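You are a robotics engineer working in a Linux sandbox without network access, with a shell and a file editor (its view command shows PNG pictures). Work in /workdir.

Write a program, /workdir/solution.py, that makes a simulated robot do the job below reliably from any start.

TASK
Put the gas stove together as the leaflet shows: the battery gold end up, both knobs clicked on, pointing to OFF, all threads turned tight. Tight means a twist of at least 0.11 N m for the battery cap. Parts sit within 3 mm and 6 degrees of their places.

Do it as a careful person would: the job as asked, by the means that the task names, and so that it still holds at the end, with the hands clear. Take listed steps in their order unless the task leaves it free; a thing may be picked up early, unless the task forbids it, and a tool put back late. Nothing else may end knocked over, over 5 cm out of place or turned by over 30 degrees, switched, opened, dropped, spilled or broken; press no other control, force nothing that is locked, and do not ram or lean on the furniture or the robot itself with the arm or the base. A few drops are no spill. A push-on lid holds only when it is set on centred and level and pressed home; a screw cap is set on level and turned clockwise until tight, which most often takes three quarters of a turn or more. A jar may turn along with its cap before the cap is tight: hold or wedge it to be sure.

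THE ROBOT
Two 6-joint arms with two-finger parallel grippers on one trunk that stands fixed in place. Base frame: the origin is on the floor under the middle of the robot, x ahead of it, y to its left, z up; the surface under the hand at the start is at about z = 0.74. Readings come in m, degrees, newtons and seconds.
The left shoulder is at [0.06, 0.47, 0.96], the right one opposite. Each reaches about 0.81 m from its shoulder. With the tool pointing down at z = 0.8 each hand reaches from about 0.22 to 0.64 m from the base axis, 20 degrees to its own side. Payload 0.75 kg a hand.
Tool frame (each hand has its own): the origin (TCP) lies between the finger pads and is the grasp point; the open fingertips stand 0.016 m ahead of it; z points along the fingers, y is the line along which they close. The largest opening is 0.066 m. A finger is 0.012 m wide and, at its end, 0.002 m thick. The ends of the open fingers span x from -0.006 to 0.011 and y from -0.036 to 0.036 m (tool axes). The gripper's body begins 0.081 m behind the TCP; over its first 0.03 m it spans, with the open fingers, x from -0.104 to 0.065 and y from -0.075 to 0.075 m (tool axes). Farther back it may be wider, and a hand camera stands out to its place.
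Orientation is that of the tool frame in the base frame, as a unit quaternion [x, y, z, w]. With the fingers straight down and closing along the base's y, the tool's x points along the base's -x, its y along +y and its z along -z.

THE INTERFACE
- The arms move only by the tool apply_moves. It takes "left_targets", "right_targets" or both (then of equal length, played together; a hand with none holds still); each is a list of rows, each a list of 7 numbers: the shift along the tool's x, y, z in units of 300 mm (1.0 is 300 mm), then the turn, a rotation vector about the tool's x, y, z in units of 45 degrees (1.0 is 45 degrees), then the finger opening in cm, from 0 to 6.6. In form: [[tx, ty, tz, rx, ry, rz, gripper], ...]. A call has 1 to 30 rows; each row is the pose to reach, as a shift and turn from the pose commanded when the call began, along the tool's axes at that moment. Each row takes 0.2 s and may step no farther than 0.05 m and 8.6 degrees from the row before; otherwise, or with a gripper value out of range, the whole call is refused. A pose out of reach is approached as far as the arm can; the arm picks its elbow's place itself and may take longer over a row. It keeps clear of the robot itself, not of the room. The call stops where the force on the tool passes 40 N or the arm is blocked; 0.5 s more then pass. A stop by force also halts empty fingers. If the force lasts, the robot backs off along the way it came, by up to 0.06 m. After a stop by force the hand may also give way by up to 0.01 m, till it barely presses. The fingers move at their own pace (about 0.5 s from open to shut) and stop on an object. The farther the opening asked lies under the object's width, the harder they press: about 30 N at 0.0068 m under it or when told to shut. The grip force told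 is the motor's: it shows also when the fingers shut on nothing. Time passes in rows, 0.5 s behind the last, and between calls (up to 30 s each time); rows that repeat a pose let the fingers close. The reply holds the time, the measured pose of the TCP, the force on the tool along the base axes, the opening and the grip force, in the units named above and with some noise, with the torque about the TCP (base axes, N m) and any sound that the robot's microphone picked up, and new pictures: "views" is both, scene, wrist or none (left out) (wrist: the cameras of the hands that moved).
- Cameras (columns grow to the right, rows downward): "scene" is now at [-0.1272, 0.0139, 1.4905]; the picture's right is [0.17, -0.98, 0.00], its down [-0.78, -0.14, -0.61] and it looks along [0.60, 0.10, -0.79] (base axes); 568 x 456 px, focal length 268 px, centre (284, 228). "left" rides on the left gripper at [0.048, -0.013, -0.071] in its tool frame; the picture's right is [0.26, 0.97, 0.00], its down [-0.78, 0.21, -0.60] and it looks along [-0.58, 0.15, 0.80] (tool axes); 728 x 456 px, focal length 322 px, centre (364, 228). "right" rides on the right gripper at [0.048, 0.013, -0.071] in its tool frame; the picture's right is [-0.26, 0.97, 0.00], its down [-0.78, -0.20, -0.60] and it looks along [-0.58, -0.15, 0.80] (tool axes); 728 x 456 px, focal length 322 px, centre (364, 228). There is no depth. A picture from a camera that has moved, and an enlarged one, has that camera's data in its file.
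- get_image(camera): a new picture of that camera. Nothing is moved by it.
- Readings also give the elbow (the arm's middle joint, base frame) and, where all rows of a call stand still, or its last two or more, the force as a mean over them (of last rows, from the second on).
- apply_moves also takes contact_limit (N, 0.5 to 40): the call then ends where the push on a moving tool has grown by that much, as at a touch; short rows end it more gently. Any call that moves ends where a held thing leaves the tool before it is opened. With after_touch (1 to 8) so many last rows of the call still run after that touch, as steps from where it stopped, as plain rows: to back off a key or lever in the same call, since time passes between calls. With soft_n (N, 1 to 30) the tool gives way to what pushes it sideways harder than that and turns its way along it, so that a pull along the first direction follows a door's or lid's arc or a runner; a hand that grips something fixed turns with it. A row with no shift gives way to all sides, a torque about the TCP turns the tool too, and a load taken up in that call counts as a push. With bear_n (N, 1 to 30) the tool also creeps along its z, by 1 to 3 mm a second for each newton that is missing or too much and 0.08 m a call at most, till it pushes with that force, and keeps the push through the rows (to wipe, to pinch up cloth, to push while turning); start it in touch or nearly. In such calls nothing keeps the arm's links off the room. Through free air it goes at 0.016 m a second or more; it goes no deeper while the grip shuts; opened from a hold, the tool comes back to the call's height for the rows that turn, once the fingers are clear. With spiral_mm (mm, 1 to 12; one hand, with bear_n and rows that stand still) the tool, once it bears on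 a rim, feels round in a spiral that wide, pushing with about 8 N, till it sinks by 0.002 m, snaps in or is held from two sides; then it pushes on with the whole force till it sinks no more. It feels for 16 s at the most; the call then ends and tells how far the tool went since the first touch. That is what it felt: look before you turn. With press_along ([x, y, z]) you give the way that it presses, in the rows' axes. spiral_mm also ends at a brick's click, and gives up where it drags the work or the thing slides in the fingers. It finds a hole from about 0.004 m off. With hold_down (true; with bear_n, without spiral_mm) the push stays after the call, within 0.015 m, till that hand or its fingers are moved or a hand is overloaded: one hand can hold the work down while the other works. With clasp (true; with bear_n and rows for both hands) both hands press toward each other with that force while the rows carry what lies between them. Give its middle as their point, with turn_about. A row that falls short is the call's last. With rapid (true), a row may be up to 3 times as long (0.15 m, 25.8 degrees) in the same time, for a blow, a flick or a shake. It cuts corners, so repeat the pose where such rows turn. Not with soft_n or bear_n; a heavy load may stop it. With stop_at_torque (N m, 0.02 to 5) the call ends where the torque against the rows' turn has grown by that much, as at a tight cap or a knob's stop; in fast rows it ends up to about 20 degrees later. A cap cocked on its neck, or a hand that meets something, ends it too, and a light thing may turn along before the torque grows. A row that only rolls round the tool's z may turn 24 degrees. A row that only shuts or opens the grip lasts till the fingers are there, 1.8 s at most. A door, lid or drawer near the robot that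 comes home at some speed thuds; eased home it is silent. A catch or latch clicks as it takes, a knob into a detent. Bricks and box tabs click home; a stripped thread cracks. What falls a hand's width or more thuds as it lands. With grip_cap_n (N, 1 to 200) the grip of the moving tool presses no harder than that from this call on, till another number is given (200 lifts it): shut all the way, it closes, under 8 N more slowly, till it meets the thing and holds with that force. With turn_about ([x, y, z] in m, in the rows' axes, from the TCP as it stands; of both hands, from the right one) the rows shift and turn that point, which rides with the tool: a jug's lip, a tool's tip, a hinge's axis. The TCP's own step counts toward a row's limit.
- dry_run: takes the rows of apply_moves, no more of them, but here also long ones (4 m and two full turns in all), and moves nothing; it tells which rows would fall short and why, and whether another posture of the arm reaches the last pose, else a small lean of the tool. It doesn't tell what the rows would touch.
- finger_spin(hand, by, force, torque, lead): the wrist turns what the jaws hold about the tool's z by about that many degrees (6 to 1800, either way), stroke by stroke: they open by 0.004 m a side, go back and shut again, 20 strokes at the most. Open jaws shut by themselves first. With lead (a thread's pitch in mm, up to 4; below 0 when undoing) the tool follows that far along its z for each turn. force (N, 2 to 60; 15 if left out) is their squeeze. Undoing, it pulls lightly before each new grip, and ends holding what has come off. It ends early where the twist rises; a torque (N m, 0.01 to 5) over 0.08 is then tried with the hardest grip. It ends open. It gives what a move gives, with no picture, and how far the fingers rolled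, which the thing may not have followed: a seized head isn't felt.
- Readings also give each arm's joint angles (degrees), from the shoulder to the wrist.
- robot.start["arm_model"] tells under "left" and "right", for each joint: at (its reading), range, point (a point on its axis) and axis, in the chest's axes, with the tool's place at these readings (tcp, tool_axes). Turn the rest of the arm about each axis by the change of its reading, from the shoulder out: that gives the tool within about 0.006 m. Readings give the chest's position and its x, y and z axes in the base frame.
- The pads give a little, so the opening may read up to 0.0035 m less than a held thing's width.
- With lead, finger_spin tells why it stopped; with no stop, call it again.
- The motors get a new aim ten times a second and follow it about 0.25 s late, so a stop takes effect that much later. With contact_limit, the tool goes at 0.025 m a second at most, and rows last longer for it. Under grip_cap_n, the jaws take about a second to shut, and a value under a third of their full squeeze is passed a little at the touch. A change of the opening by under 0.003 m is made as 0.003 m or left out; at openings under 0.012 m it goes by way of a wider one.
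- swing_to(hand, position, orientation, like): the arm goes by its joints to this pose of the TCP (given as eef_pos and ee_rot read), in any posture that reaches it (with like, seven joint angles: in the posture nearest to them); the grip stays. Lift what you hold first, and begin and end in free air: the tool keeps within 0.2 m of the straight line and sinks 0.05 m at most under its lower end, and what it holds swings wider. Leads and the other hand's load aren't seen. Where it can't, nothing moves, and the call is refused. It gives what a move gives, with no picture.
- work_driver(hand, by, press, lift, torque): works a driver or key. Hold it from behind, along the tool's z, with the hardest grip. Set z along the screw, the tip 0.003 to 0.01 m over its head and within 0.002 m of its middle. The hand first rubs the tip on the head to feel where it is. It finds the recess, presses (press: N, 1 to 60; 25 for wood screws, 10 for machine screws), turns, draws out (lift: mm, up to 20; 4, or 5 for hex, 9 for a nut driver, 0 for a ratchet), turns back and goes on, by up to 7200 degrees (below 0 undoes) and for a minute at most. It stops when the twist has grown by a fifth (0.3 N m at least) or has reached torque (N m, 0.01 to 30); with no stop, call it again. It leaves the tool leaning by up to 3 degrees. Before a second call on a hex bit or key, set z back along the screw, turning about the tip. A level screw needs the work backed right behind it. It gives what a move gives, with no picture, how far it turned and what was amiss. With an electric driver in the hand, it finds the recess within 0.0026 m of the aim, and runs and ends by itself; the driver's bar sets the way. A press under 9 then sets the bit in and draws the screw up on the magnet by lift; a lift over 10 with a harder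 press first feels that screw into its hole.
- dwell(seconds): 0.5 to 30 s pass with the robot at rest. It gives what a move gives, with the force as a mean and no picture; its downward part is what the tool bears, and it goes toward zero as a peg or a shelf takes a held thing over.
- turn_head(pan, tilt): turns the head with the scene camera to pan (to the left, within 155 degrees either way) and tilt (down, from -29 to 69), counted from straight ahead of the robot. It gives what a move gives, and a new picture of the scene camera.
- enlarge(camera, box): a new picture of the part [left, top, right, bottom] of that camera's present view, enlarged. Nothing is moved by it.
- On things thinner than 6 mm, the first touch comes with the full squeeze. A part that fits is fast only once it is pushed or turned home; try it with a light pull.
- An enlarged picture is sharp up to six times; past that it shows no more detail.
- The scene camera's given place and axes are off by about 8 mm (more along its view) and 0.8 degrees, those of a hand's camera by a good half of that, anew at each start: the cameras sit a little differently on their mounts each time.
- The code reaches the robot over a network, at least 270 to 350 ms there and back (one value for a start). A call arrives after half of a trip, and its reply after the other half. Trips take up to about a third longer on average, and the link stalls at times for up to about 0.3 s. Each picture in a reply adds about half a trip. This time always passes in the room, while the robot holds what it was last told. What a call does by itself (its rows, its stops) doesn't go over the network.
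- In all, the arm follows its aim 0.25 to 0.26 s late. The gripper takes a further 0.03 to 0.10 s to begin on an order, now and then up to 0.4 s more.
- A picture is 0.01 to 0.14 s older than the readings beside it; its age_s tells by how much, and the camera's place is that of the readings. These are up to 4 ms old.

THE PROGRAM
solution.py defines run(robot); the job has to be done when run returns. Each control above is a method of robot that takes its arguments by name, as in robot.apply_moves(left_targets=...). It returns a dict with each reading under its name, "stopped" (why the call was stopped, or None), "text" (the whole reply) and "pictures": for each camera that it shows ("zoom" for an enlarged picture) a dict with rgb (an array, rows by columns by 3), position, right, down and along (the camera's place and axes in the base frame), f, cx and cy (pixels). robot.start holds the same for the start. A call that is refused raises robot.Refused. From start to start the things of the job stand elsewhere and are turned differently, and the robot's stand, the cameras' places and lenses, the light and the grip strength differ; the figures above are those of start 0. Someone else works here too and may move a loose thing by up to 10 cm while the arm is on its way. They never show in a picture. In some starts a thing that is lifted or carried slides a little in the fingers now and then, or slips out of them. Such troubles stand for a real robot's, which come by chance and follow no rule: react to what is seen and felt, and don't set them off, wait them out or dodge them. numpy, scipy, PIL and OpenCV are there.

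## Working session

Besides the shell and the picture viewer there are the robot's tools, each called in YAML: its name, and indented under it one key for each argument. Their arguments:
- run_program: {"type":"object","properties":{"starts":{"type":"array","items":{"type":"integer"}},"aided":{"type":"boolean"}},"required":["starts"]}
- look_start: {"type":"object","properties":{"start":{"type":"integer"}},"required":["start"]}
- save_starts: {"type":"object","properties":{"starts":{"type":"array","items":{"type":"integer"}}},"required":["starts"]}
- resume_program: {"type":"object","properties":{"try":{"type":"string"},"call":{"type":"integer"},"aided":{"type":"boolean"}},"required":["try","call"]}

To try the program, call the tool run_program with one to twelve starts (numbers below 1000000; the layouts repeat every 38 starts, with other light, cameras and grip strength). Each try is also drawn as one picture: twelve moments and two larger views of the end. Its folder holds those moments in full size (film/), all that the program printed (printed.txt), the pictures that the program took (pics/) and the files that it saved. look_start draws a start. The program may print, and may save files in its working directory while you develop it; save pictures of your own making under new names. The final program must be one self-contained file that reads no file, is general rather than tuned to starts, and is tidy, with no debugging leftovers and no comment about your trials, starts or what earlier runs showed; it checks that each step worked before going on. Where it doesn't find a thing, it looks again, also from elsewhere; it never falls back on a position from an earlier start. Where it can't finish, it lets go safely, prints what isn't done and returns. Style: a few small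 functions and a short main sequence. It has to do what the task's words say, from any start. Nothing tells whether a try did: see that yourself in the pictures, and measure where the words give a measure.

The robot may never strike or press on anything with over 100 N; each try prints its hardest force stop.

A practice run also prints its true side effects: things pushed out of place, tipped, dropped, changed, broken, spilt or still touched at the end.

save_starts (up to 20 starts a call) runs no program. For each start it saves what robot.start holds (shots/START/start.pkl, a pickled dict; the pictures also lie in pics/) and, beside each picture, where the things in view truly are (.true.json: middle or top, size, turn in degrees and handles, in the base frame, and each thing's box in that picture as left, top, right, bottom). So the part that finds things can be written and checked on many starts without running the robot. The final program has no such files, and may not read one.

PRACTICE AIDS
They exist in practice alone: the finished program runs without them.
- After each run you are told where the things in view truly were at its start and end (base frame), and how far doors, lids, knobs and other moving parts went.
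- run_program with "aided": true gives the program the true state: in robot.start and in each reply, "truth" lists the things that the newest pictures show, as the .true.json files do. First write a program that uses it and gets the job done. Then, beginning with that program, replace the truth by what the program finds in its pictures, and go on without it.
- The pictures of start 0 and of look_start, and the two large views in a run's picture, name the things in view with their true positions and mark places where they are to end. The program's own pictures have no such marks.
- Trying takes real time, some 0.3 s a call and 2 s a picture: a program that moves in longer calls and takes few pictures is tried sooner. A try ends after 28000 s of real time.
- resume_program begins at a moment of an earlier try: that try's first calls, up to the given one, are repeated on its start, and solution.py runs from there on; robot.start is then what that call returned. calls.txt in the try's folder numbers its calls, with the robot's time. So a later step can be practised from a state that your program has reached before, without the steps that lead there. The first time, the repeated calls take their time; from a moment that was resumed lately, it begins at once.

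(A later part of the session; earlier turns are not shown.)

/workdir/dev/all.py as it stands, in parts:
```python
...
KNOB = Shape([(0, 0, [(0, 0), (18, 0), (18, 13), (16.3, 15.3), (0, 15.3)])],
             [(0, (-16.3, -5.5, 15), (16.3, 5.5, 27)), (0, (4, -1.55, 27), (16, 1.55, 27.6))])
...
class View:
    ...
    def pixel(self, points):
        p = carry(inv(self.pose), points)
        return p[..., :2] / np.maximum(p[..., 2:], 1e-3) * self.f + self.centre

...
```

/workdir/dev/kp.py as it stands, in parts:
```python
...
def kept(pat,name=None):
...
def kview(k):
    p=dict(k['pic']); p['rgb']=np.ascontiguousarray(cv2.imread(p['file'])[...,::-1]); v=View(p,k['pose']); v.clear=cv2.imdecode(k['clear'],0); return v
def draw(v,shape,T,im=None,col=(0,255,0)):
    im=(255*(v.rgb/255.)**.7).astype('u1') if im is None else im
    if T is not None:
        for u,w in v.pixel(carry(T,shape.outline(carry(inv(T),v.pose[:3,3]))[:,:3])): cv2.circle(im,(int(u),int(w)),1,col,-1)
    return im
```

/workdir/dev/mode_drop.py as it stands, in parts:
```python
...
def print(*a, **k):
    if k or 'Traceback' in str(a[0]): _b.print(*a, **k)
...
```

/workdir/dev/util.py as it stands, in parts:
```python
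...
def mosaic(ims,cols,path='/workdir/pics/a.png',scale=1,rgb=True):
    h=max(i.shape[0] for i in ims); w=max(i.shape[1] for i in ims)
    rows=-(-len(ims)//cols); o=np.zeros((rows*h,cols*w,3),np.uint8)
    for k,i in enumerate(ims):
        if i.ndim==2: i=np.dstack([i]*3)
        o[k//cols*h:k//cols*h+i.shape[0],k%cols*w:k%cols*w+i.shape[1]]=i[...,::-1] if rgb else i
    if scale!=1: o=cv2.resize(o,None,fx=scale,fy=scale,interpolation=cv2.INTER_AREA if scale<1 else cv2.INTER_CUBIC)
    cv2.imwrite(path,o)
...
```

```bash
cd /workdir; cat src/3_pictures.py src/3b_search.py; cat dev/wrap.py dev/mode_drop.py
```

```text
# ---------------------------------------------------------------- pictures

def camera_pose(picture):
    T = shift(*picture["position"])
    axes = np.stack([picture["right"], picture["down"], picture["along"]], 1)
    T[:3, :3] = Rotation.from_matrix(axes).as_matrix()
    return T


class View:
    """A picture with the best known pose of its camera."""

    def __init__(self, picture, pose):
        self.pose, self.f = pose, picture["f"]
        self.centre = np.array([picture["cx"], picture["cy"]])
        self.rgb = picture["rgb"]
        self.tone = cv2.GaussianBlur(np.sqrt(self.rgb.astype(np.float32) + 4), (0, 0), 0.8)
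        self.clear = np.pad(np.ones(np.subtract(self.rgb.shape[:2], 6), np.uint8), 3)
        self.slopes = {}

    def pixel(self, points):
        p = carry(inv(self.pose), points)
        return p[..., :2] / np.maximum(p[..., 2:], 1e-3) * self.f + self.centre

    def ground(self, pixels, z):
        rays = np.insert((pixels - self.centre) / self.f, 2, 1, axis=-1) @ self.pose[:3, :3].T
        return self.pose[:3, 3] + rays * (z - self.pose[2, 3]) / np.minimum(rays[..., 2:], -1e-6)

    def sample(self, image, pixels):
        grid = np.float32(pixels - 0.5).reshape(-1, pixels.shape[-2], 2)
        values = cv2.remap(image, grid, None, cv2.INTER_LINEAR, borderMode=cv2.BORDER_REPLICATE)
        return values.reshape(pixels.shape[:-1] + image.shape[2:])

    def shows(self, points, patch=1):
        pixels = np.clip(self.pixel(points), 0, np.subtract(self.clear.shape[::-1], 1)).astype(int)
        return (self.clear & patch)[pixels[..., 1], pixels[..., 0]] > 0

    def normals(self, T, edges):
        at = self.pixel(carry(T, edges[:, :3]))
        along = self.pixel(carry(T, edges[:, :3] + 1e-4 * edges[:, 3:6])) - at
        along /= norm(along, axis=1, keepdims=True) + 1e-12
        return at, along @ [[0, 1], [-1, 0]]

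    def nearest_edges(self, T, edges, reach):
        """For each sample the place, normal and strength of the picture's edge next to it, and whether it is in view."""
        at, across = self.normals(T, edges)
        steps = np.arange(-reach - 1, reach + 1.1, 0.5)
        comb = at[:, None] + steps[:, None] * across[:, None]
        lanes = [self.sample(self.tone, comb + k * across[:, None, ::-1] * [1, -1]) for k in (-1, 0, 1)]
        slope = sum(lane[:, 2:] - lane[:, :-2] for lane in lanes) / 3
        size = norm(slope, axis=2) / 1.73 * (slope.sum(2) * edges[:, 6:7] >= 0)
        peak = (size[:, 1:-1] >= size[:, 2:]) & (size[:, 1:-1] > size[:, :-2])
        strength = peak * np.maximum(size[:, 1:-1] - norm(lanes[2] - lanes[0], axis=2)[:, 2:-2] / 1.73 - 0.05, 0)
        rows, best = np.arange(len(at)), (strength * np.exp(-0.5 * (steps[2:-2] / (0.6 * reach)) ** 2)).argmax(1)
        a, b, c = (size[rows, best + k] for k in range(3))
        offset = steps[best + 2] + np.clip(0.25 * (a - c) / np.minimum(a - 2 * b + c, -1e-6), -0.5, 0.5)
        seen = self.sample(self.clear, comb[:, [0, len(steps) // 2, -1]]).all(1)
        return at + offset[:, None] * across, across, strength[rows, best] * seen, seen

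    def hide(self, points):
        """Leaves out the part of the picture that lies behind the hull of the points."""
        hull = cv2.convexHull(np.int32(np.clip(self.pixel(points), -9000, 9000)))
        cv2.polylines(cv2.fillConvexPoly(self.clear, hull, 0), [hull], True, 0, 5)
        self.slopes = {}

    def changes(self, before, points):
        """Leaves out all that is as in an earlier picture; gives the points that lie in each of the largest patches left."""
        changed = cv2.dilate(np.uint8(cv2.GaussianBlur(abs(self.tone - before.tone).max(2), (0, 0), 2) > 0.6), np.ones((13, 13)))
        contours = cv2.findContours(changed, cv2.RETR_EXTERNAL, cv2.CHAIN_APPROX_SIMPLE)[0]
        inside = [self.shows(points, cv2.fillConvexPoly(0 * changed, cv2.convexHull(contour), 1))
                  for contour in sorted(contours, key=cv2.contourArea, reverse=True)[:12]]
        self.clear &= changed
        return [some for some in inside if some.any()][:5]

    def blur(self, T, size):
        """A length at the pose T in pixels, to the nearest half."""
        return round(2 * float(np.clip(size * self.f / norm(T[:3, 3] - self.pose[:3, 3]), 0.5, 4))) / 2

    def scan(self, T, edges, offsets, blur):
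        """How well the picture's edges follow the given ones (the silhouette most), for each offset of the pose T."""
        if blur not in self.slopes:
            tone = cv2.GaussianBlur(self.tone, (0, 0), blur)
            dx, dy = (cv2.Sobel(tone, -1, *way) * (blur + 0.8) / 8 for way in ((1, 0), (0, 1)))
            xx, yy, xy = (dx * dx).mean(2), (dy * dy).mean(2), (dx * dy).mean(2)
            self.slopes[blur] = np.dstack([xx - yy, 2 * xy]) * (self.clear / (xx + yy + 0.03))[..., None]
        across = self.normals(T, edges)[1]
        doubled = np.stack([across[:, 0] ** 2 - across[:, 1] ** 2, 2 * across[:, 0] * across[:, 1]], 1)
        pixels = self.pixel(carry(T, edges[:, :3]) + offsets[:, None])
        return np.average((self.sample(self.slopes[blur], pixels) * doubled).sum(2), 1, 1 + edges[:, 7])

    def holes(self):
        """Places on the hob's plane of dark round spots as large as the holes for the pan supports."""
        grey = self.tone.mean(2) ** 2
        dark = grey < 0.55 * cv2.morphologyEx(grey, cv2.MORPH_CLOSE, np.ones((45, 45), np.uint8))
        found = []
        for contour in cv2.findContours(np.uint8(dark), cv2.RETR_LIST, cv2.CHAIN_APPROX_NONE)[0]:
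            rim = self.ground(contour[:, 0] + 0.5, HOB)
            radii = norm(rim - rim.mean(0), axis=1)
            if len(rim) > 7 and 0.0022 < radii.mean() < 0.0065 and radii.std() < 0.25 * radii.mean():
                found.append(rim.mean(0))
        return np.reshape(found, (-1, 3))


def fit(view, outline, T, slack, reaches=(5, 3, 2, 2)):
    """Moves the pose T, within its slack, until the outline lies on the view's edges.

    Returns the pose, its information matrix and the share of the outline that was found.
    """
    start, x, prior = T, np.zeros(6), np.diag(np.maximum(slack, 1e-6) ** -2.0)
    for reach in reaches:
        edges = outline(carry(inv(T), view.pose[:3, 3]))
        found, across, strength, seen = view.nearest_edges(T, edges, reach)
        weight = np.minimum(strength / 0.3, 1)
        miss, *moved = [((view.pixel(carry(start @ twist(x + dx), edges[:, :3])) - found) * across).sum(1)
                        for dx in np.vstack([np.zeros(6), 1e-5 * np.eye(6)])]
        J, dx = (moved - miss).T / 1e-5, np.zeros(6)
        for scale in reach * np.array([1, 0.5, 0.3, 0.25, 0.25]):
            w = weight / (1 + ((miss + J @ dx) / scale) ** 2) ** 2
            information = J.T @ (J * w[:, None]) + prior
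            dx = -np.linalg.solve(information, J.T @ (w * miss) + prior @ x)
        x = x + dx
        T = start @ twist(x)
    return T, information, (weight * (abs(miss + J @ dx) < 1)).sum() / max(seen.sum(), 1)


def support_of(view, outline, T):
    """The share of the outline, or of its silhouette alone, that the view shows at the pose T."""
    edges = outline(carry(inv(T), view.pose[:3, 3]))
    _, _, strength, seen = view.nearest_edges(T, edges, 1)
    return max(np.minimum(strength[some] / 0.15, 1).sum() / max(seen[some].sum(), 0.3 * some.sum(), 1)
               for some in (edges[:, 7] > 0, edges[:, 7] >= 0))


def refine(view, outline, poses, offsets, slack):
    """The best fit of the outline from among the poses with their offsets, and how well it is seen."""
    def doubt(T):
        return 15 * abs(T[2, 3] - poses[0][2, 3])

    outlines = [outline(carry(inv(T), view.pose[:3, 3])) for T in poses]
    coarse, fine = view.blur(poses[0], 0.0008), view.blur(poses[0], 0.0003)
    scores = np.array([view.scan(T, edges[::1 + len(edges) // 200], offsets, coarse) for T, edges in zip(poses, outlines)])
    scores -= 10 * abs(offsets[:, 2])
    nudges, starts = grid(*[np.linspace(-0.001, 0.001, 5)] * 3) * (np.ptp(offsets, axis=0) > 0), []
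    while len(starts) < 10 and scores.max() > -1:
        k, j = np.unravel_index(scores.argmax(), scores.shape)
        closer = view.scan(poses[k], outlines[k], offsets[j] + nudges, fine)
        start = shift(*offsets[j] + nudges[closer.argmax()]) @ poses[k]
        starts.append((doubt(start) - closer.max(), start))
        scores[k, norm(offsets - offsets[j], axis=1) < 0.0024] = -1
    fits = [fit(view, outline, T, slack, (3, 2, 2))[0] for _, T in sorted(starts, key=lambda entry: entry[0])[:3]]
    return max(((T, support_of(view, outline, T)) for T in fits), key=lambda entry: entry[1] - doubt(entry[0]))


def match_holes(view, stove, reach):
    """The stove's pose as this view has it, roughly, from the holes in its top."""
    spots, holes = view.holes(), carry(stove, HOLES)
    guesses = [s - h for s in spots for h in holes if norm(s - h) < reach]
    if not guesses:
        return stove, 0

    def gaps(guess):
        return norm(spots[:, None] - holes - guess, axis=2)

    guess = max(guesses, key=lambda g: np.exp(-(gaps(g).min(0) / 0.015) ** 2).sum() - 0.3 * norm(g) / reach)
    paired = gaps(guess).min(0) < 0.03
    pixels = view.pixel(spots[gaps(guess).argmin(0)[paired]])
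    eye = view.pose

    def moved(x):
        return shift(*guess) @ eye @ twist(x) @ inv(eye) @ stove

    def misfit(x):
        return np.r_[(view.pixel(carry(moved(x), HOLES[paired])) - pixels).ravel(), x[:3] / 0.01, x[3:] / 0.05]

    result = least_squares(misfit, np.zeros(6), loss="soft_l1")
    return moved(result.x), int((norm(result.fun[:-6].reshape(-1, 2), axis=1) < 4).sum())


def locate_stove(view, stove, reach):
    """The bare stove's pose, its information matrix, the share of its edges seen and the number of holes."""
    rough, holes = match_holes(view, stove, reach)
    return *fit(view, bare_hob, rough, [0.01] * 3 + [0.05] * 3, (8, 5, 3, 2, 2)), holes


def table_view(robot, overview, pose):
    """The head camera's enlarged pictures of the table, joined into one."""
    height, width = overview["rgb"].shape[:2]
    corners = View(overview, pose).pixel([(x, y, TABLE) for x in (0.2, 0.92) for y in (-0.68, 0.72)])
    left, top = np.maximum(corners.min(0), 0).astype(int)
    right, bottom = np.minimum(corners.max(0), (width, height)).astype(int)
    w, h = width / ZOOM, height / ZOOM
    joined = {"rgb": np.zeros((ZOOM * height, ZOOM * width, 3), np.uint8)}
    joined.update({key: ZOOM * overview[key] for key in ("f", "cx", "cy")})
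    for u in np.linspace(left, right - w, int(np.ceil((right - left) / (w - 4)))):
        for v in np.linspace(top, bottom - h, int(np.ceil((bottom - top) / (h - 4)))):
            tile = robot.enlarge(camera="scene", box=[u, v, u + w, v + h])["pictures"]["zoom"]
            k = joined["f"] / tile["f"]
            warp = np.array([[k, 0, joined["cx"] - k * (tile["cx"] - 0.5) - 0.5],
                             [0, k, joined["cy"] - k * (tile["cy"] - 0.5) - 0.5]])
            cv2.warpAffine(tile["rgb"], warp, (ZOOM * width, ZOOM * height), joined["rgb"], cv2.INTER_LINEAR,
                           cv2.BORDER_TRANSPARENT)
    return View(joined, pose)


# ---------------------------------------------------------------- finding the parts

# share: how much of the outline is seen, from 0 to 1; evidence: how many more of its samples are seen than lacking.
Sighting = namedtuple("Sighting", "pose share evidence")
evidence = attrgetter("evidence")


def painted(view, kind, poses):
    """For each pose the share of the part's top, as far as it is in view, that has the part's colour."""
    colour, radius, height = kind.paint
    points = carry_all(poses, np.vstack([circle(0, 0, height, radius, 12)]
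                                        + [circle(0, 0, 0, kind.shape.radius + gap, 8) for gap in (0.012, 0.035)])[:, :3])
    tone = view.sample(view.tone, view.pixel(points)) + 0.1
    top, around, shown = tone[:, :12], np.quantile(tone[:, 12:].max(2), 0.8, axis=1, keepdims=True), view.shows(points[:, :12])
    red, brass = top[..., 0] > 1.38 * top[..., 1], top[..., 1] > 1.35 * top[..., 2]
    plain, level = ~red & ~brass, top.max(2) / around
    fitting = {"red": red, "brass": brass & ~red, "black": plain & (level < 0.75), "grey": plain & (level > 0.62)}[colour]
    return (fitting & shown).sum(1) / np.maximum(shown.sum(1), 3)


def knob_mark(view, T):
    """The knob's pose, turned to where its white line is, and how plainly the line shows."""
    poses = [shift(*offset) @ T @ turn("z", angle) for angle in range(0, 360, 4)
             for offset in grid((-0.0015, 0, 0.0015), (-0.0015, 0, 0.0015), [0])]
    spots = grid((0.0065, 0.0095, 0.0125), (-0.0036, 0, 0.0036), [KNOB.height])
    tone = view.sample(view.tone, view.pixel(carry_all(poses, spots))).min(2).reshape(-1, 3, 3)
    contrast = (np.log(tone[..., 1] + 0.1) - np.log(tone[..., ::2].max(2) + 0.1)).mean(1)
    return poses[contrast.argmax()], contrast.max()


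def match(view, kind, T, radius, height=0.0, tilt=0.005, floor=-1.0, turns=(-6, -3, 0, 3, 6)):
    """How the view shows this kind of part near the pose T."""
    span = np.arange(-radius, radius + 1e-6, 0.0015)
    offsets = grid(span, span, np.arange(-height, height + 1e-6, 0.0015))
    slack = [0.003, 0.003, max(height / 3, 0.0003), tilt, tilt, 0.1 * bool(kind.period)]
    poses = [T @ turn("z", angle) for angle in (turns if kind.period else [0])]
    pose, share = refine(view, lambda eye: kind.shape.outline(eye, floor), poses, offsets, slack)
    if kind.shape in (KNOB, *CAPS) and lean(pose) < 30:
        marked, contrast = knob_mark(view, pose)
        if kind.shape is KNOB and abs(wrap(heading(marked) - heading(pose))) > 10:
            pose, share = refine(view, KNOB.outline, [marked @ turn("z", a) for a in (-4, 0, 4)], offsets[:1] * 0, slack)
        share *= 1.0 if (contrast > 0.25) == (kind.shape is KNOB) else 0.5
    _, _, strength, seen = view.nearest_edges(pose, kind.shape.outline(carry(inv(pose), view.pose[:3, 3]), floor), 1)
    return Sighting(pose, share * min(painted(view, kind, [pose])[0] / 0.6, 1),
                    np.minimum(strength / 0.15, 1).sum() - seen.sum() / 2)


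def ways_to_lie(shape, step):
    """Poses about the shape's middle with its axis in all directions, its rim step apart; the wide rings only lean."""
    angle, middle = 90 / np.ceil(1.4 * max(shape.radius, shape.height / 2) / step), shift(z=shape.height / 2)
    return [middle @ turn("z", azimuth) @ turn("y", tip) @ inv(middle) for tip in np.arange(0, 46 if shape.wide else 181, angle)
            for azimuth in np.linspace(0, 360, int(360 / angle * np.sin(np.radians(tip))) + 1, endpoint=False)]


def search(view, kind, spots, fallen=False):
    """The likeliest sightings of this kind of part among the spots: upright or, if fallen, lying in any way."""
    shape, blur = kind.shape, 0.0015 + 0.0015 * (fallen and kind.shape.wide)
    ways = np.array(ways_to_lie(shape, 4 * blur) if fallen else [np.eye(4)])
    if len(spots) and not fallen:
        poses = np.tile(np.eye(4), (len(spots), 1, 1))
        poses[:, :3, 3] = spots
        spots = spots[np.concatenate([painted(view, kind, some) for some in np.array_split(poses, 1 + len(poses) // 9000)]) > 0.4]
    tiles = np.unique(np.round(spots[:, :2] / (0.08 + 2 * shape.radius * fallen)), axis=0, return_inverse=True)[1].ravel()
    scores, found = np.zeros((len(ways), len(spots)), np.float32), []
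    for tile in np.unique(tiles):
        middle = spots[tiles == tile].mean(0)
        for k, pose in enumerate(shift(*middle) @ ways):
            edges = shape.outline(carry(inv(pose), view.pose[:3, 3]))
            edges = edges[edges[:, 2] < 0.024] if shape in (KNOB, SUPPORT) else edges
            scores[k, tiles == tile] = view.scan(pose, edges[::1 + len(edges) // 70], spots[tiles == tile] - middle, view.blur(pose, blur))
    while len(found) < 8 + 6 * fallen and scores.max(initial=0) > 0.1:
        k, j = np.unravel_index(scores.argmax(), scores.shape)
        found.append(match(view, kind, shift(*spots[j]) @ ways[k], 0.006, 0.0075 * fallen, 0.005 + 0.15 * fallen,
                           turns=np.arange(24) * kind.period / 24))
        alike = norm(ways[:, :3, 2] - ways[k, :3, 2], axis=1) < 6.5 * blur / shape.radius
        scores[np.ix_(alike, norm(spots - spots[j], axis=1) < 0.012 + shape.radius / 2 * (not fallen))] = 0
    return found


def likeliest(kind, found, view, *others):
    """The best of a view's sightings, in a list, after more fitting; other views count too, and so does being upright."""
    def weighed(seen):
        more = sum(match(other, kind, seen.pose, 0.003, turns=[0]).evidence for other in others)
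        return seen._replace(evidence=seen.evidence + more + 3 * (lean(seen.pose) < 3))

    found = [weighed(seen) for seen in found if seen.share > 0.3]
    for _ in range(2):
        found += [weighed(match(view, kind, seen.pose, 0.0045, 0.009, 0.15)) for seen in sorted(found, key=evidence)[-3:]]
    return sorted(found, key=evidence)[-1:]




# ---- development wrapper
import pickle as _pickle, traceback as _tb, time as _time, zlib as _zlib
_LOG = []
_NOTES = open('notes.txt', 'w')
class _Rec:
    def __init__(s, r): s._r = r; s.start = r.start; s.Refused = r.Refused; s._add('start', {}, r.start)
    def _add(s, name, kw, rep):
        d = {k: v for k, v in rep.items() if k != 'pictures'}
        d['pictures'] = {k: {**{a: b for a, b in p.items() if a != 'rgb'}, 'crc': _zlib.crc32(np.ascontiguousarray(p['rgb']).tobytes())} for k, p in (rep.get('pictures') or {}).items()}
        _LOG.append((name, kw, d))
    def __getattr__(s, name):
        def call(**kw):
            rep = getattr(s._r, name)(**kw); s._add(name, kw, rep); return rep
        return call
def note(*a):
    np.set_printoptions(suppress=True, linewidth=200, precision=2)
    print('[%d]' % (len(_LOG) - 1), *[round(float(x), 4 if abs(x) < .1 else 2) if isinstance(x, float) else x for x in a], file=_NOTES, flush=True)
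_run = run
def run(robot):
    try: _run(_Rec(robot))
    except Exception: print(_tb.format_exc())
    finally: _pickle.dump(_LOG, open('log.pkl', 'wb'))
_SHOWN = []
def show(view, shape, T, floor=-1.0):
    _SHOWN.append((len(_LOG) - 1, view.pixel(carry(T, shape.outline(carry(inv(T), view.pose[:3, 3]), floor)[:, :3])).astype('f4')))
    _pickle.dump(_SHOWN, open('shown.pkl', 'wb'))

def heard(reply):
    return [l for l in reply['text'].split('\n') if 'heard' in l]
def head_check(bench, kind, seat):
    name = [n for n in KINDS if KINDS[n] is kind][0]
    tr = [t for t in _LOG[-1][2].get('truth', []) if t['name'].split()[-1] == name.split()[-1] and t['name'].split()[0] in (name.split()[0], 'igniter', 'stove')]
    c = [t for t in bench.robot.start.get('truth', []) if t['name'] == 'gas stove']
    if tr and c:
        place = np.array([c[0]['centre'][0], c[0]['centre'][1] + .011, HOB]) + (inv(bench.stove) @ seat)[:3, 3] + [0, 0, kind.shape.height / 2]
        t = min(tr, key=lambda t: norm(t['centre'] - place))
        note('  TRUE', (t['centre'] - place) * 1e3, t['tilt'], t['yaw'])
_KEPT = []
def keep(view, name, spots, seat):
    _KEPT.append(dict(call=len(_LOG) - 1, name=name, spots=spots.astype('f4'), seat=seat, pose=view.pose, clear=cv2.imencode('.png', view.clear)[1], truth=_LOG[-1][2].get('truth')))
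    _pickle.dump(_KEPT, open('kept.pkl', 'wb'))

import builtins as _b
def print(*a, **k):
    if k or 'Traceback' in str(a[0]): _b.print(*a, **k)
def _truth(name):
    tr = [t for t in _LOG[-1][2].get('truth', []) if t['name'].split()[-1] == name.split()[-1] and t['name'].split()[0] in (name.split()[0], 'igniter', 'stove')]
    return [(np.array(t['centre']) * 1e3, t['tilt'], t['yaw']) for t in tr]
_glide, _state = Bench.glide, dict(left=0)
def _dropping(self, arm, goal, part=None):
    if part is None or not _state['left']: return _glide(self, arm, goal, part)
    _state['left'] -= 1
    def send(aims, **kw):
        del arm.send
        k = _rng.randint(len(aims) // 4, len(aims)); first = max(k - 20, 0)
        if first: arm.send(aims[:first])
        rows = []
        for j, aim in enumerate((aims + aims[-1:] * 3)[first:k + 3], first):
            s = untwist(inv(arm.aim) @ aim)
            rows.append([*map(float, s[:3] / 0.3), *map(float, np.degrees(s[3:]) / 45), 100 * (arm.grip if j < k - 1 else min(arm.grip + .025, OPEN))])
        arm.take(self.robot.apply_moves(**{arm.side + "_targets": rows}))
        arm.anchor(); arm.take(self.robot.dwell(seconds=1.5)); self.robot.get_image(camera="scene")
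        note('DROP', part.name, k, len(aims), aims[k][:3, 3] * 1e3, _truth(part.name))
        raise Trouble('dropped')
    arm.send = send
    _glide(self, arm, goal, part)
Bench.glide = _dropping
def _run(robot):
    global _rng
    _rng = np.random.RandomState(int(abs(robot.start['left_eef_pos'][0] * 1e7 + robot.start['right_eef_pos'][1] * 1e4)) + SEED)
    bench = Bench(robot); bench.find_stove()
    bad, gone = [], False
    for name, place in STEPS:
        if place in bad or name == 'pan support' and gone: continue
        _state['left'] = 2 if name == 'pan support' else _rng.rand() < 0.7
        try: fit_part(bench, name, place); note('FITTED', name)
        except Trouble as t:
            note('FAILED', name, t, _truth(name)); bad.append(place); gone = name == 'pan support'
            bench.missing = lambda gone=name, m=bench.missing: [n for n in m() if n != gone]
SEED = 2
```

```bash
cd /workdir; cat dev/n.sh; ls runs | tail -30; grep -n "knob" runs/018_start6/notes.txt | head -30
```

```text
#!/bin/bash
# n.sh RUN from to [width]
echo "== $1"; grep -v -E "settle|wiggle|\] stove |stroke|  seat " /workdir/runs/$1/notes.txt | awk -F'[][]' -v a=$2 -v b=$3 '$2>=a && $2<=b' | sed 's/array//g; s/  */ /g' | cut -c1-${4:-165}
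013_start3
013_start5
014_start0
014_start4
014_start6
014_start7
014_start8
014_start9
015_start0
015_start4
015_start6
015_start8
016_start92
016_start93
016_start94
016_start95
017_start0
017_start11
017_start13
017_start4
017_start6
017_start8
018_start0
018_start11
018_start13
018_start15
018_start20
018_start4
018_start6
018_start8
34:[57] found knob 0.91 47.21 [373.02   5.48 740.  ]
35:[57] found knob 0.91 42.87 [326.14 -86.69 739.98]
454:[866] plan knob left direct 0.9 (0, 0, 0) 10 [373.02   5.48 740.  ] 0 [467.16  56.18 810.  ] 0
455:[868]   inspect knob 0.93 [-0.86 -0.12  0.59] turn [ 0.01 -0.04  1.56]
460:[880] DROP knob 11 28 [420.57  33.   876.12] [(array([410.,  21., 754.]), 0, -152.0), (array([325., -83., 754.]), 0, 159.0)]
461:[880] TROUBLE knob dropped
464:[890] trace knob [403.89  14.66 766.09] [(array([411.52,  15.82, 755.11]), 2, 0.92, 115)]
465:[892] trace knob [372.16   5.37 754.39] [(array([412.36,  14.96, 753.39]), 4, 0.88, 114)]
467:[892] plan knob right direct 8.4 (45, 0, 0) 45 [411.74  15.39 741.32] 0 [467.16  56.18 810.  ] 0
468:[895]   inspect knob 0.79 [ 0.63  0.27 -0.69] turn [ 0.02  0.   -0.24]
489:[923]   sits knob 0.89 [ 0.69 -0.96 -0.01] lean 1.9 turn -8.86 43.35 8.87
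491:[923] TROUBLE knob it does not sit right
494:[932] trace knob [460.34  55.34 825.51] [(array([467.87,  56.17, 823.78]), 1, 0.89, 91)]
495:[934] trace knob [467.16  56.18 823.8 ] [(array([467.23,  56.02, 824.36]), 1, 0.87, 95)]
497:[934] plan knob left direct 0.7 (0, 0, 0) 20 [467.39  56.3  810.57] 0 [467.16  56.18 810.  ] 0
498:[936]   inspect knob 0.41 [-1.08 -2.    0.93] turn [0.09 0.01 3.91]
499:[936] TROUBLE knob it is no longer as it was seen
502:[946] trace knob [467.09  55.7  824.07] [(array([466.02,  57.5 , 824.8 ]), 0, 0.91, 90)]
503:[948] trace knob [467.39  56.3  824.37] [(array([467.6 ,  56.04, 824.02]), 1, 0.91, 97)]
505:[948] plan knob left direct 1.4 (0, 0, 0) 30 [467.76  56.28 810.22] 0 [467.16  56.18 810.  ] 0
506:[950]   inspect knob 0.85 [ 0.17 -1.56  0.55] turn [0.03 0.03 0.03]
521:[966] TROUBLE knob stopped in row 1 (left hand): the force on the tool passed its limit at 43 N (the readings are from after the stop); the commanded pose is now the measured one
524:[976] trace knob [461.69  54.06 823.01] [(array([467.46,  56.14, 823.68]), 1, 0.91, 96)]
525:[978] trace knob [467.16  56.18 823.8 ] [(array([467.49,  55.95, 824.25]), 1, 0.91, 102)]
527:[978] plan knob left direct 2.0 (0, 0, 0) 38 [467.6   56.19 810.45] 0 [467.16  56.18 810.  ] 0
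528:[980]   inspect knob 0.86 [-0.57 -2.14  1.6 ] turn [-0.04  0.01 -0.11]
542:[997] TROUBLE knob stopped in row 2 (left hand): the force on the tool passed its limit at 40 N (the readings are from after the stop); the commanded pose is now the measured one
545:[1007] trace knob [460.86  55.56 824.01] [(array([467.69,  55.97, 823.8 ]), 0, 0.89, 100)]
546:[1009] trace knob [495.08  81.06 850.61] [(array([467.45,  55.9 , 824.29]), 2, 0.79, 90)]
547:[1011] trace knob [467.16  56.18 823.8 ] [(array([467.73,  55.71, 823.83]), 0, 0.88, 99)]
```

```bash
cd /workdir; cat dev/plantest.py; cat dev/kp.py; cat dev/see.py; cat dev/drops.py
```

```text
import sys,time,json,pickle
exec(open('/workdir/dev/all.py').read())
NAMES = {"igniter battery": "battery", "stove knob": "knob", "large burner base": "large base", "small burner base": "small base"}
np.set_printoptions(suppress=True,linewidth=200,precision=0)
def note(*a): global cost; cost=a[4]
import os; TIP=int(os.environ.get('TIP',0)); np.random.seed(0)
class A:
    def __init__(s,side): s.side=side; s.pose=parked(side); s.adrift=False; s.bad=[]; s.width=.03
    def move(s,*goals):
        for g in goals:
            for T in between(s.pose,g,.035,7):
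                T=eased(s.side,T)
                q=inverse(s.side,T); r=norm(T[:3,3]-HAND*T[:3,2]-shoulder(s.side))
                if r>.6 or abs(q[3])>90 or q[4]<8 or q[4]>124 or q[1]>69 or q[1]<-103 or q[2]>177 or abs(q[5])>172: s.bad.append((round(r,3),q))
            s.pose=g
for s in map(int,sys.argv[1:]):
    th=json.load(open(f'/workdir/shots/{s}/pics/000_scene.true.json'))['things']
    b=Bench.__new__(Bench); b.arms=[A('left'),A('right')]; b.parts=[]; b.failures=[]
    c=[t for t in th if t['name']=='gas stove'][0]['centre']; b.stove=shift(c[0],c[1]+.011,HOB)
    for t in th:
        name=NAMES.get(t['name'],t['name'])
        if name in KINDS: b.parts.append(Part(name,shift(*t['centre'][:2],TABLE)@turn('z',t['yaw']+(45 if name=='pan support' else 90))))
    out=[]; t0=time.time()
    for name,place in STEPS:
        c=[p for p in b.parts if p.name==name and not p.fitted]
        if not c: out.append('?'); continue
        part=max(c,key=lambda p:p.pose[1,3]*np.sign(place[1])); kind=part.kind
        seat=b.stove@shift(*place,kind.seat)@turn('z',45*(kind.shape is SUPPORT)); o=''
        if TIP and kind.shape.radius<.05 and not (name=='battery' and TIP>100): part.pose=shift(*part.pose[:3,3])@kind.shape.resting(np.random.rand()*360,TIP,np.random.rand()*kind.period)
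        for k in range(5):
            try: plan=b.route(part,seat); direct=plan.direct
            except Trouble: o+='XXXX '+name; break
            o+='%s%d(%.0f)'%(plan.arm.side[0],plan.tilt,cost)+('R' if plan.hold.angle==45 else '')
            g=gripping(plan.hold,plan.tilt); a=plan.arm
            b.travel(a,plan.source@viewing(g,kind.shape)); a.move(plan.source@g); a.held=inv(g)
            b.travel(a,shift(z=(kind.entry-kind.seat if direct else .004)+.012)@plan.target@g,part); a.move(plan.target@g,plan.target@viewing(g,kind.shape))
            part.pose=plan.target
            for a in b.arms:
                if a.bad: o+='!!%s%d%s'%(a.side[0],len(a.bad),a.bad[len(a.bad)//2]); a.bad=[]
            if direct: break
        part.fitted=True; part.pose=seat; out.append(o)
    print(s,' '.join(out),round(time.time()-t0),flush=True)
# kept trace inputs
exec(open('/workdir/dev/all.py').read().replace('def run(','def _run('))
_code=open('/workdir/dev/all.py').read()
exec(open('/workdir/dev/util.py').read()); exec(_code)
def note(*a): pass
def show(*a): pass
def kept(pat,name=None):
    out=[]
    for d in sorted(glob.glob('/workdir/runs/'+pat)):
        if not os.path.exists(d+'/kept.pkl'): continue
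        L=loadrun(d)
        for k in pickle.load(open(d+'/kept.pkl','rb')):
            if name and name not in k['name']: continue
            k['pic']=list(L[k['call']][2]['pictures'].values())[0]; k['run']=d[-11:].split('/')[-1]
            n=k['name']; c=[t for t in L[0][2]['truth'] if t['name']=='gas stove'][0]['centre']
            tr=[t for t in k['truth'] or [] if t['name'].split()[-1]==n.split()[-1] and t['name'].split()[0] in (n.split()[0],'igniter','stove')]
            k['true']=None
            if len(k['spots']):
                for t in tr:
                    if norm(k['spots'][:,:2]-t['centre'][:2],axis=1).min()<0.012: k['true']=t
            out.append(k)
    return out
def kview(k):
    p=dict(k['pic']); p['rgb']=np.ascontiguousarray(cv2.imread(p['file'])[...,::-1]); v=View(p,k['pose']); v.clear=cv2.imdecode(k['clear'],0); return v
def draw(v,shape,T,im=None,col=(0,255,0)):
    im=(255*(v.rgb/255.)**.7).astype('u1') if im is None else im
    if T is not None:
        for u,w in v.pixel(carry(T,shape.outline(carry(inv(T),v.pose[:3,3]))[:,:3])): cv2.circle(im,(int(u),int(w)),1,col,-1)
    return im
import sys
exec(open('/workdir/dev/util.py').read())
ims=[]
for arg in sys.argv[1:]:
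    if not arg.isdigit():
        d=sorted(glob.glob('/workdir/runs/'+arg))[-1]; L=loadrun(d); S=pickle.load(open(d+'/shown.pkl','rb')); continue
    i=int(arg)
    im=getpic(L,i)['rgb']; im=(255*(im/255.)**.7).astype(np.uint8); P=[p for k,p in S if k==i]
    if P and not os.environ.get('FULL'):
        p=np.vstack(P); c=(p.min(0)+p.max(0))/2; z=380/max(np.ptp(p,axis=0).max()*1.15,110); z=max(z,.6)
        im=cv2.warpAffine(im,np.array([[z,0,200-z*(c[0]-.5)],[0,z,200-z*(c[1]-.5)]]),(400,400),flags=cv2.INTER_CUBIC); P=[(p-c)*z+200.5]
    elif not os.environ.get('FULL'): im=cv2.resize(im,None,fx=400/im.shape[1],fy=400/im.shape[1],interpolation=cv2.INTER_AREA)
    for p in P:
        for u,v in p:
            if 0<=u<im.shape[1] and 0<=v<im.shape[0]: im[int(v-.5):int(v-.5)+2,int(u-.5):int(u-.5)+2]=(0,255,0)
    cv2.putText(im,str(i),(5,20),0,.7,(255,255,0),2); ims.append(im)
mosaic(ims,min(len(ims),2 if os.environ.get('FULL') else 4))
import sys,glob,re
for d in sorted(glob.glob('/workdir/runs/'+sys.argv[1])):
    out=[];cur=None
    for l in open(d+'/notes.txt'):
        if ' DROP ' in l:
            m=re.match(r'\[(\d+)\] DROP ([a-z ]+) (\d+) (\d+) \[([^\]]*)\] (.*)',l)
            p=[float(x) for x in m[5].split()]
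            T=[([float(x) for x in a.replace(',',' ').split()],int(float(t))) for a,t in re.findall(r'array\(\[([^\]]*)\]\), ([\d.]+)',m[6])]
            c,t=min(T,key=lambda e:(e[0][0]-p[0])**2+(e[0][1]-p[1])**2) if T else ([0,0,0],-1)
            cur=['%s@%s z%.0f>(%.0f %.0f %.0f) t%d'%(''.join(w[0] for w in m[2].split())+m[2][1:3]*(' ' not in m[2]),m[1],p[2],*c,t),0]
        elif cur and 'TROUBLE' in l: cur[1]+=1
        elif cur and ('FITTED' in l or 'FAILED' in l):
            out.append(cur[0]+(' FAIL' if 'FAILED' in l else ' ok%d'%(cur[1]-1) if cur[1]>1 else '')); cur=None
    print(d[-8:],' | '.join(out))
```

```bash
cd /workdir; awk -F'[][]' '$2>=893 && $2<=968' runs/018_start6/notes.txt | sed 's/array//g; s/  */ /g' | cut -c1-170; echo; grep -h -E "press|TRUE|sits knob" runs/016_start9[345]/notes.txt | grep -A1 -E "press|sits knob" | grep -v "^--" | sed 's/  */ /g' | cut -c1-150 | head -70
```

```text
[895] inspect knob 0.79 [ 0.63 0.27 -0.69] turn [ 0.02 0. -0.24]
[897] settle 1 [-0.15 -0.46 0.25]
[898] settle 1 [-0.4 -1.17 -2.86]
[899] settle 1 [-0.11 -0.87 -1.45]
[900] gripped 0.0343 [ 0.31 -0.37 -1.37]
[902] held 0.64 [-0.03 0.38 -0.03] [ 0.01 -0.48 0.27]
[902] seat [0.26 0.29 0.21]
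[903] settle 1 [-0.13 -0.41 1.41]
[904] settle 1 [-0.15 0.09 1.4 ]
[905] down [0.91 1.88 6.87] [-1.4 -1.4 7.5]
[907] wiggle 0.002 [ 0.31 0.43 -1.48] [0.5 1.4 1.9]
[908] down [0.41 0.53 1.03] [-1.1 -2.6 4.8]
[909] press [0.68 0.53 0.77] [-3.8 -5.3 7.8] []
[910] press [0.88 0.76 0.64] [-2.9 -5.1 8.7] []
[911] press [ 1.28 1.37 -0.67] [-4.3 -9. 10.4] []
[912] press [ 1.65 1.58 -0.74] [ -7.3 -11. 13. ] []
[913] press [ 1.76 1.67 -0.92] [ -9.6 -15.9 17.2] []
[914] press [ 1.93 1.76 -0.98] [-12.3 -17.7 19.5] []
[915] press [ 2.14 2.06 -1.48] [-15.5 -23.1 22.3] []
[916] press [ 2.77 2.57 -2.17] [-13.7 -19.9 21.5] []
[917] press [ 3.07 2.77 -3.57] [-14.3 -20.6 22.9] ['heard: snap']
[923] sits knob 0.89 [ 0.69 -0.96 -0.01] lean 1.9 turn -8.86 43.35 8.87
[923] TRUE [ 0.47 -0.75 0.28] 0 -99.0
[923] TROUBLE knob it does not sit right
[930] stove 0.54 [-0.07 -0.18 0. ] 0.0027
[930] leads [(([460.34, 55.34, 825.51]), 139, 0.94, 24)]
[932] trace knob [460.34 55.34 825.51] [(([467.87, 56.17, 823.78]), 1, 0.89, 91)]
[934] trace knob [467.16 56.18 823.8 ] [(([467.23, 56.02, 824.36]), 1, 0.87, 95)]
[934] at [467.39 56.3 824.37] 0.0
[934] plan knob left direct 0.7 (0, 0, 0) 20 [467.39 56.3 810.57] 0 [467.16 56.18 810. ] 0
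[936] inspect knob 0.41 [-1.08 -2. 0.93] turn [0.09 0.01 3.91]
[936] TROUBLE knob it is no longer as it was seen
[944] stove 0.54 [-0.02 -0.2 -0. ] -0.0064
[944] leads [(([467.09, 55.7 , 824.07]), 13, 0.84, 25)]
[946] trace knob [467.09 55.7 824.07] [(([466.02, 57.5 , 824.8 ]), 0, 0.91, 90)]
[948] trace knob [467.39 56.3 824.37] [(([467.6 , 56.04, 824.02]), 1, 0.91, 97)]
[948] at [467.76 56.28 824.02] 0.0
[948] plan knob left direct 1.4 (0, 0, 0) 30 [467.76 56.28 810.22] 0 [467.16 56.18 810. ] 0
[950] inspect knob 0.85 [ 0.17 -1.56 0.55] turn [0.03 0.03 0.03]
[953] settle 2 [ 0.48 -0.84 -0.58]
[954] settle 1 [ 0.2 0.23 -0.1 ]
[955] settle 1 [ 0.33 0.36 -0.75]
[956] gripped 0.0111 [ 0.3 -0.14 -0.94]
[957] press [0.11 0. 0.3 ] [-3.7 3.2 9. ] []
[958] press [ 0.06 -0.03 0.21] [-5.1 4.6 11.1] []
[959] press [ 0.18 -0.08 0.12] [-6.8 5.2 15.7] []
[960] press [ 0.15 -0.21 0.13] [-10.6 10.2 16.4] []
[961] press [ 0.25 -0.21 0.03] [-10.3 9.3 19.8] []
[962] press [ 0.39 -0.37 -0.07] [-16.5 15.7 22.2] []
[963] press [ 0.34 -0.53 -0.28] [-17.1 16.8 24.8] []
[964] press [ 0.31 -0.57 -0.38] [-16. 13.7 27. ] []
[965] press [ 0.37 -0.7 -0.48] [-18. 15.3 30.1] []
[966] STOPPED stopped in row 1 (left hand): the force on the tool passed its limit at 43 N (the readings are from after the stop); the commanded pose is now the measured 
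[966] TROUBLE knob stopped in row 1 (left hand): the force on the tool passed its limit at 43 N (the readings are from after the stop); the commanded pose is now the meas

[745] press [ 0.7 0.01 -0.45] [-1.6 1.6 6.6] []
[746] press [ 0.91 0.02 -0.56] [-2.9 2.6 11.4] []
[747] press [ 0.82 -0.05 -0.68] [-0.9 1.4 15.2] []
[748] press [ 0.93 -0.04 -0.79] [-3.7 3.6 18.6] []
[749] press [ 1.03 -0.14 -0.79] [-6.3 5.2 21.3] []
[750] press [ 0.93 -0.24 -0.99] [-6.1 6.2 23.2] []
[751] press [ 0.94 -0.22 -1. ] [-10.4 11.2 23.9] []
[752] press [ 0.44 0.3 -2.12] [-8. 8.3 28.1] ['heard: snap']
[758] sits knob 1.0 [ 0.56 -0.56 0. ] lean 1.59 turn 0.34 43.14 7.9
[758] TRUE [ 0.63 -0.79 0.31] 0 -91.0
[796] press [ 0.96 0.51 -0.58] [1.3 1.9 6.2] []
[797] press [ 1.16 0.71 -0.68] [-1.7 -1.3 10.3] []
[798] press [ 1.26 0.8 -0.97] [-1.6 0.6 14.9] []
[799] press [ 1.36 0.9 -1.07] [-2.1 -1.6 17.3] []
[800] press [ 1.66 1.1 -1.36] [-4.5 -2.9 18.7] []
[801] press [ 1.67 1. -1.33] [-4.9 -2.8 20.2] []
[802] press [ 1.67 1. -1.43] [-7.5 -6.3 22.9] []
[803] press [ 1.26 0.9 -2.14] [-12.4 -9.6 25.2] ['heard: snap']
[809] sits knob 0.97 [0.8 0.49 0. ] lean 1.25 turn -0.39 46.12 9.63
[809] TRUE [ 0.74 -0.06 0.34] 0 -88.0
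[697] press [ 0.68 -0.86 -1.07] [ 1.3 -0.3 5.9] []
[698] press [ 0.89 -0.86 -1.17] [ 0.4 -0.6 10.4] []
[699] press [ 0.98 -0.96 -1.28] [-0.5 1.8 12.7] []
[700] press [ 0.99 -1.06 -1.48] [-2.8 3.7 16.5] []
[701] press [ 0.99 -1.16 -1.59] [-4.9 4.4 20.4] []
[702] press [ 0.7 -0.76 -2.48] [-6.5 7.5 22.6] ['heard: snap']
[708] sits knob 0.82 [ 0.36 -0.69 0. ] lean 2.3 turn -2.92 35.85 -1.72
[708] TRUE [ 0.72 -0.77 0.3 ] 0 -92.0
[726] press [ 0.93 0.44 -0.94] [0.6 0.4 6.7] []
[727] press [ 1.13 0.44 -1.14] [-0.6 -0.7 10.2] []
[728] press [ 1.43 0.74 -1.14] [-1.2 -1.7 14.6] []
[729] press [ 1.43 0.74 -1.25] [-2.7 -1.9 18.6] []
[730] press [ 1.03 0.44 -2.15] [-3.9 -4.9 20.3] ['heard: snap']
[736] sits knob 0.8 [ 0.29 0.55 -0. ] lean 2.21 turn 0.0371 39.29 2.94
[736] TRUE [0.68 1.04 0.3 ] 0 -89.0
[493] press [ 0.45 -0.67 -0.53] [ 2.2 0.3 10.1] []
[494] press [ 0.56 -0.77 -0.63] [ 1.1 1.2 13.5] []
[495] press [ 0.64 -0.79 -0.86] [-1.4 2.9 16.8] []
[496] press [ 0.82 -0.9 -0.99] [-1.8 4.6 20.2] []
[497] press [ 0.5 -0.4 -1.88] [-4.5 6.3 23. ] ['heard: snap']
[503] sits knob 0.84 [ 0.6 -0.37 0. ] lean 2.34 turn 2.06 33.43 -2.53
[503] TRUE [ 0.87 -0.85 0.37] 0 -90.0
[523] press [ 1.13 -0.43 -1.61] [-3.2 -3. 7.2] []
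[524] press [ 1.23 -0.33 -1.81] [-3. -5.1 9.3] []
[525] press [ 1.32 -0.03 -1.91] [-4.4 -4.8 12.8] []
[526] press [ 1.41 0.19 -1.99] [-6.2 -7. 17. ] []
[527] press [ 0.93 -0.21 -2.98] [-7.2 -8.5 21.8] ['heard: snap']
[533] sits knob 0.92 [0.77 0.52 0. ] lean 2.21 turn 2.23 43.1 -0.66
[533] TRUE [0.85 0.7 0.36] 0 -89.0
```

```bash
cd /workdir; dev/n.sh 018_start0 872 960 150 | head -30; dev/n.sh 018_start11 495 560 150 | head -24
```

```text
== 018_start0
[872] DROP knob 4 10 [328.28 180.27 870.97] [(([294., 192., 753.]), 129, 166.0), (([256., 79., 754.]), 0, 26.0)]
[872] TROUBLE knob dropped
[883] leads [(([294.35, 188.71, 754.44]), 146, 0.62, 6)]
[885] trace knob [294.35 188.71 754.44] [(([299.79, 191.93, 751.8 ]), 152, 0.45, -4)]
[887] trace knob [294.89 188.64 752.42] [(([300.42, 192.22, 753.36]), 158, 0.46, -7)]
[887] at [294.35 188.71 754.44] 146.21
[887] plan knob left relay 34.5 (90, 0, 0) -135 [287.52 185.21 765.91] 146 [351.35 465.69 767.6 ] 180
[889] inspect knob 0.39 [ 5.92 4.52 -0.06] turn [ 1.18 -1.91 -5.57]
[889] TROUBLE knob it is no longer as it was seen
[901] leads [(([295.77, 184.18, 753.04]), 145, 0.64, 3)]
[903] trace knob [295.77 184.18 753.04] [(([299.69, 188.08, 753.7 ]), 147, 0.41, -5)]
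[905] trace knob [294.35 188.71 754.44] [(([299.91, 191.92, 752.99]), 150, 0.5, -4)]
[905] at [295.77 184.18 753.04] 144.92
[905] TROUBLE knob no hand can get at it
[916] leads [(([295.52, 188.57, 752.11]), 146, 0.63, 5)]
[918] trace knob [295.52 188.57 752.11] [(([300.61, 192.14, 751.42]), 147, 0.48, -7)]
[920] trace knob [295.77 184.18 753.04] [(([299.47, 191.87, 753.6 ]), 146, 0.53, 0)]
[920] at [295.52 188.57 752.11] 145.86
[920] TROUBLE knob no hand can get at it
[931] leads [(([288.05, 186.23, 765.21]), 146, 0.61, 5)]
[933] trace knob [288.05 186.23 765.21] [(([295.14, 195.45, 762.02]), 146, 0.43, -14)]
[935] trace knob [295.52 188.57 752.11] [(([299.19, 192.3 , 754.17]), 146, 0.59, -5)]
[935] at [288.05 186.23 765.21] 145.79
[935] plan knob left relay 20.9 (0, 0, 0) 135 [281.18 182.63 776.63] 146 [383.7 -12.69 827.92] 90
[937] inspect knob 0.2 [12.83 -1.78 -1.05] turn [-1.77 1.05 3.02]
[937] TROUBLE knob it is no longer as it was seen
[948] leads [(([274.64, 179.71, 788.23]), 149, 0.61, 5)]
[950] trace knob [274.64 179.71 788.23] [(([295.03, 192.5 , 777.15]), 159, 0.49, -12)]
[952] trace knob [288.05 186.23 765.21] [(([294.93, 195.05, 762.98]), 144, 0.46, -8)]
== 018_start11
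[495] DROP large flame ring 13 21 [319.08 -70.34 869.69] [(([ 317., -100., 774.]), 89, -102.0)]
[495] TROUBLE large flame ring dropped
[506] leads [(([ 321.48, -102.62, 760.31]), 89, 0.86, 42)]
[508] trace large flame ring [ 321.48 -102.62 760.31] [(([311.57, -98.07, 768.34]), 88, 0.53, 2)]
[510] trace large flame ring [ 262.62 -343.06 748.5 ] [(([311.57, -98.07, 768.34]), 88, 0.53, 2)]
[510] at [ 321.48 -102.62 760.31] 89.45
[510] TROUBLE large flame ring no hand can get at it
[521] leads [(([ 321.49, -102.63, 760.3 ]), 89, 0.85, 39)]
[523] trace large flame ring [ 321.49 -102.63 760.3 ] [(([311.81, -98.08, 768.17]), 88, 0.51, -6)]
[525] trace large flame ring [ 321.48 -102.62 760.31] [(([320.11, -86.67, 784.88]), 101, 0.42, -51)]
[525] at [ 321.49 -102.63 760.3 ] 89.45
[525] TROUBLE large flame ring no hand can get at it
[536] leads [(([ 322.42, -102.85, 758.73]), 89, 0.87, 42)]
[538] trace large flame ring [ 322.42 -102.85 758.73] [(([308.68, -98.35, 772.64]), 91, 0.45, -14)]
[540] trace large flame ring [ 321.49 -102.63 760.3 ] [(([312.22, -97.68, 767.78]), 88, 0.53, 0)]
[540] at [ 322.42 -102.85 758.73] 89.33
[540] TROUBLE large flame ring no hand can get at it
[551] leads [(([ 323.73, -103.15, 756.5 ]), 89, 0.9, 45)]
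[553] trace large flame ring [ 323.73 -103.15 756.5 ] [(([308.25, -97.77, 772.96]), 92, 0.44, -8)]
[555] trace large flame ring [ 322.42 -102.85 758.73] [(([311.52, -98.28, 768.98]), 88, 0.54, 3)]
[555] at [ 323.73 -103.15 756.5 ] 89.14
[555] TROUBLE large flame ring no hand can get at it
```

```bash
cd /workdir; export OMP_NUM_THREADS=1; cat > /tmp/k1.py <<'E'
exec(open('/workdir/dev/kp.py').read())
ks=[k for k in kept('018_start0','knob') if k['call'] in (885,887)]+[k for k in kept('018_start11','flame') if k['call'] in (508,523)]
ims=[]
for k in ks:
    v=kview(k); im=draw(v,KNOB,None); c=v.pixel(np.array(k['true']['centre'])) if k['true'] else v.centre
    print(k['call'],k['true'] and {a:k['true'][a] for a in k['true'] if a!='box'})
    z=2.5 if 'knob' in k['name'] else 1.3
    ims.append(cv2.warpAffine(im,np.array([[z,0,200-z*c[0]],[0,z,200-z*c[1]]]),(400,400),flags=cv2.INTER_CUBIC))
mosaic(ims,4)
E
python /tmp/k1.py
```

```text
885 {'name': 'stove knob', 'centre': [0.294, 0.192, 0.753], 'size': [0.036, 0.034, 0.028], 'yaw': 166.0, 'tilt': 129, 'foot_top_z': [0.731, 0.776]}
887 {'name': 'stove knob', 'centre': [0.294, 0.192, 0.753], 'size': [0.036, 0.034, 0.028], 'yaw': 166.0, 'tilt': 129, 'foot_top_z': [0.731, 0.776]}
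508 {'name': 'large flame ring', 'centre': [0.317, -0.1, 0.774], 'size': [0.072, 0.068, 0.018], 'yaw': -103.0, 'tilt': 90, 'foot_top_z': [0.725, 0.823]}
523 {'name': 'large flame ring', 'centre': [0.317, -0.1, 0.774], 'size': [0.072, 0.068, 0.018], 'yaw': -103.0, 'tilt': 90, 'foot_top_z': [0.725, 0.823]}
```

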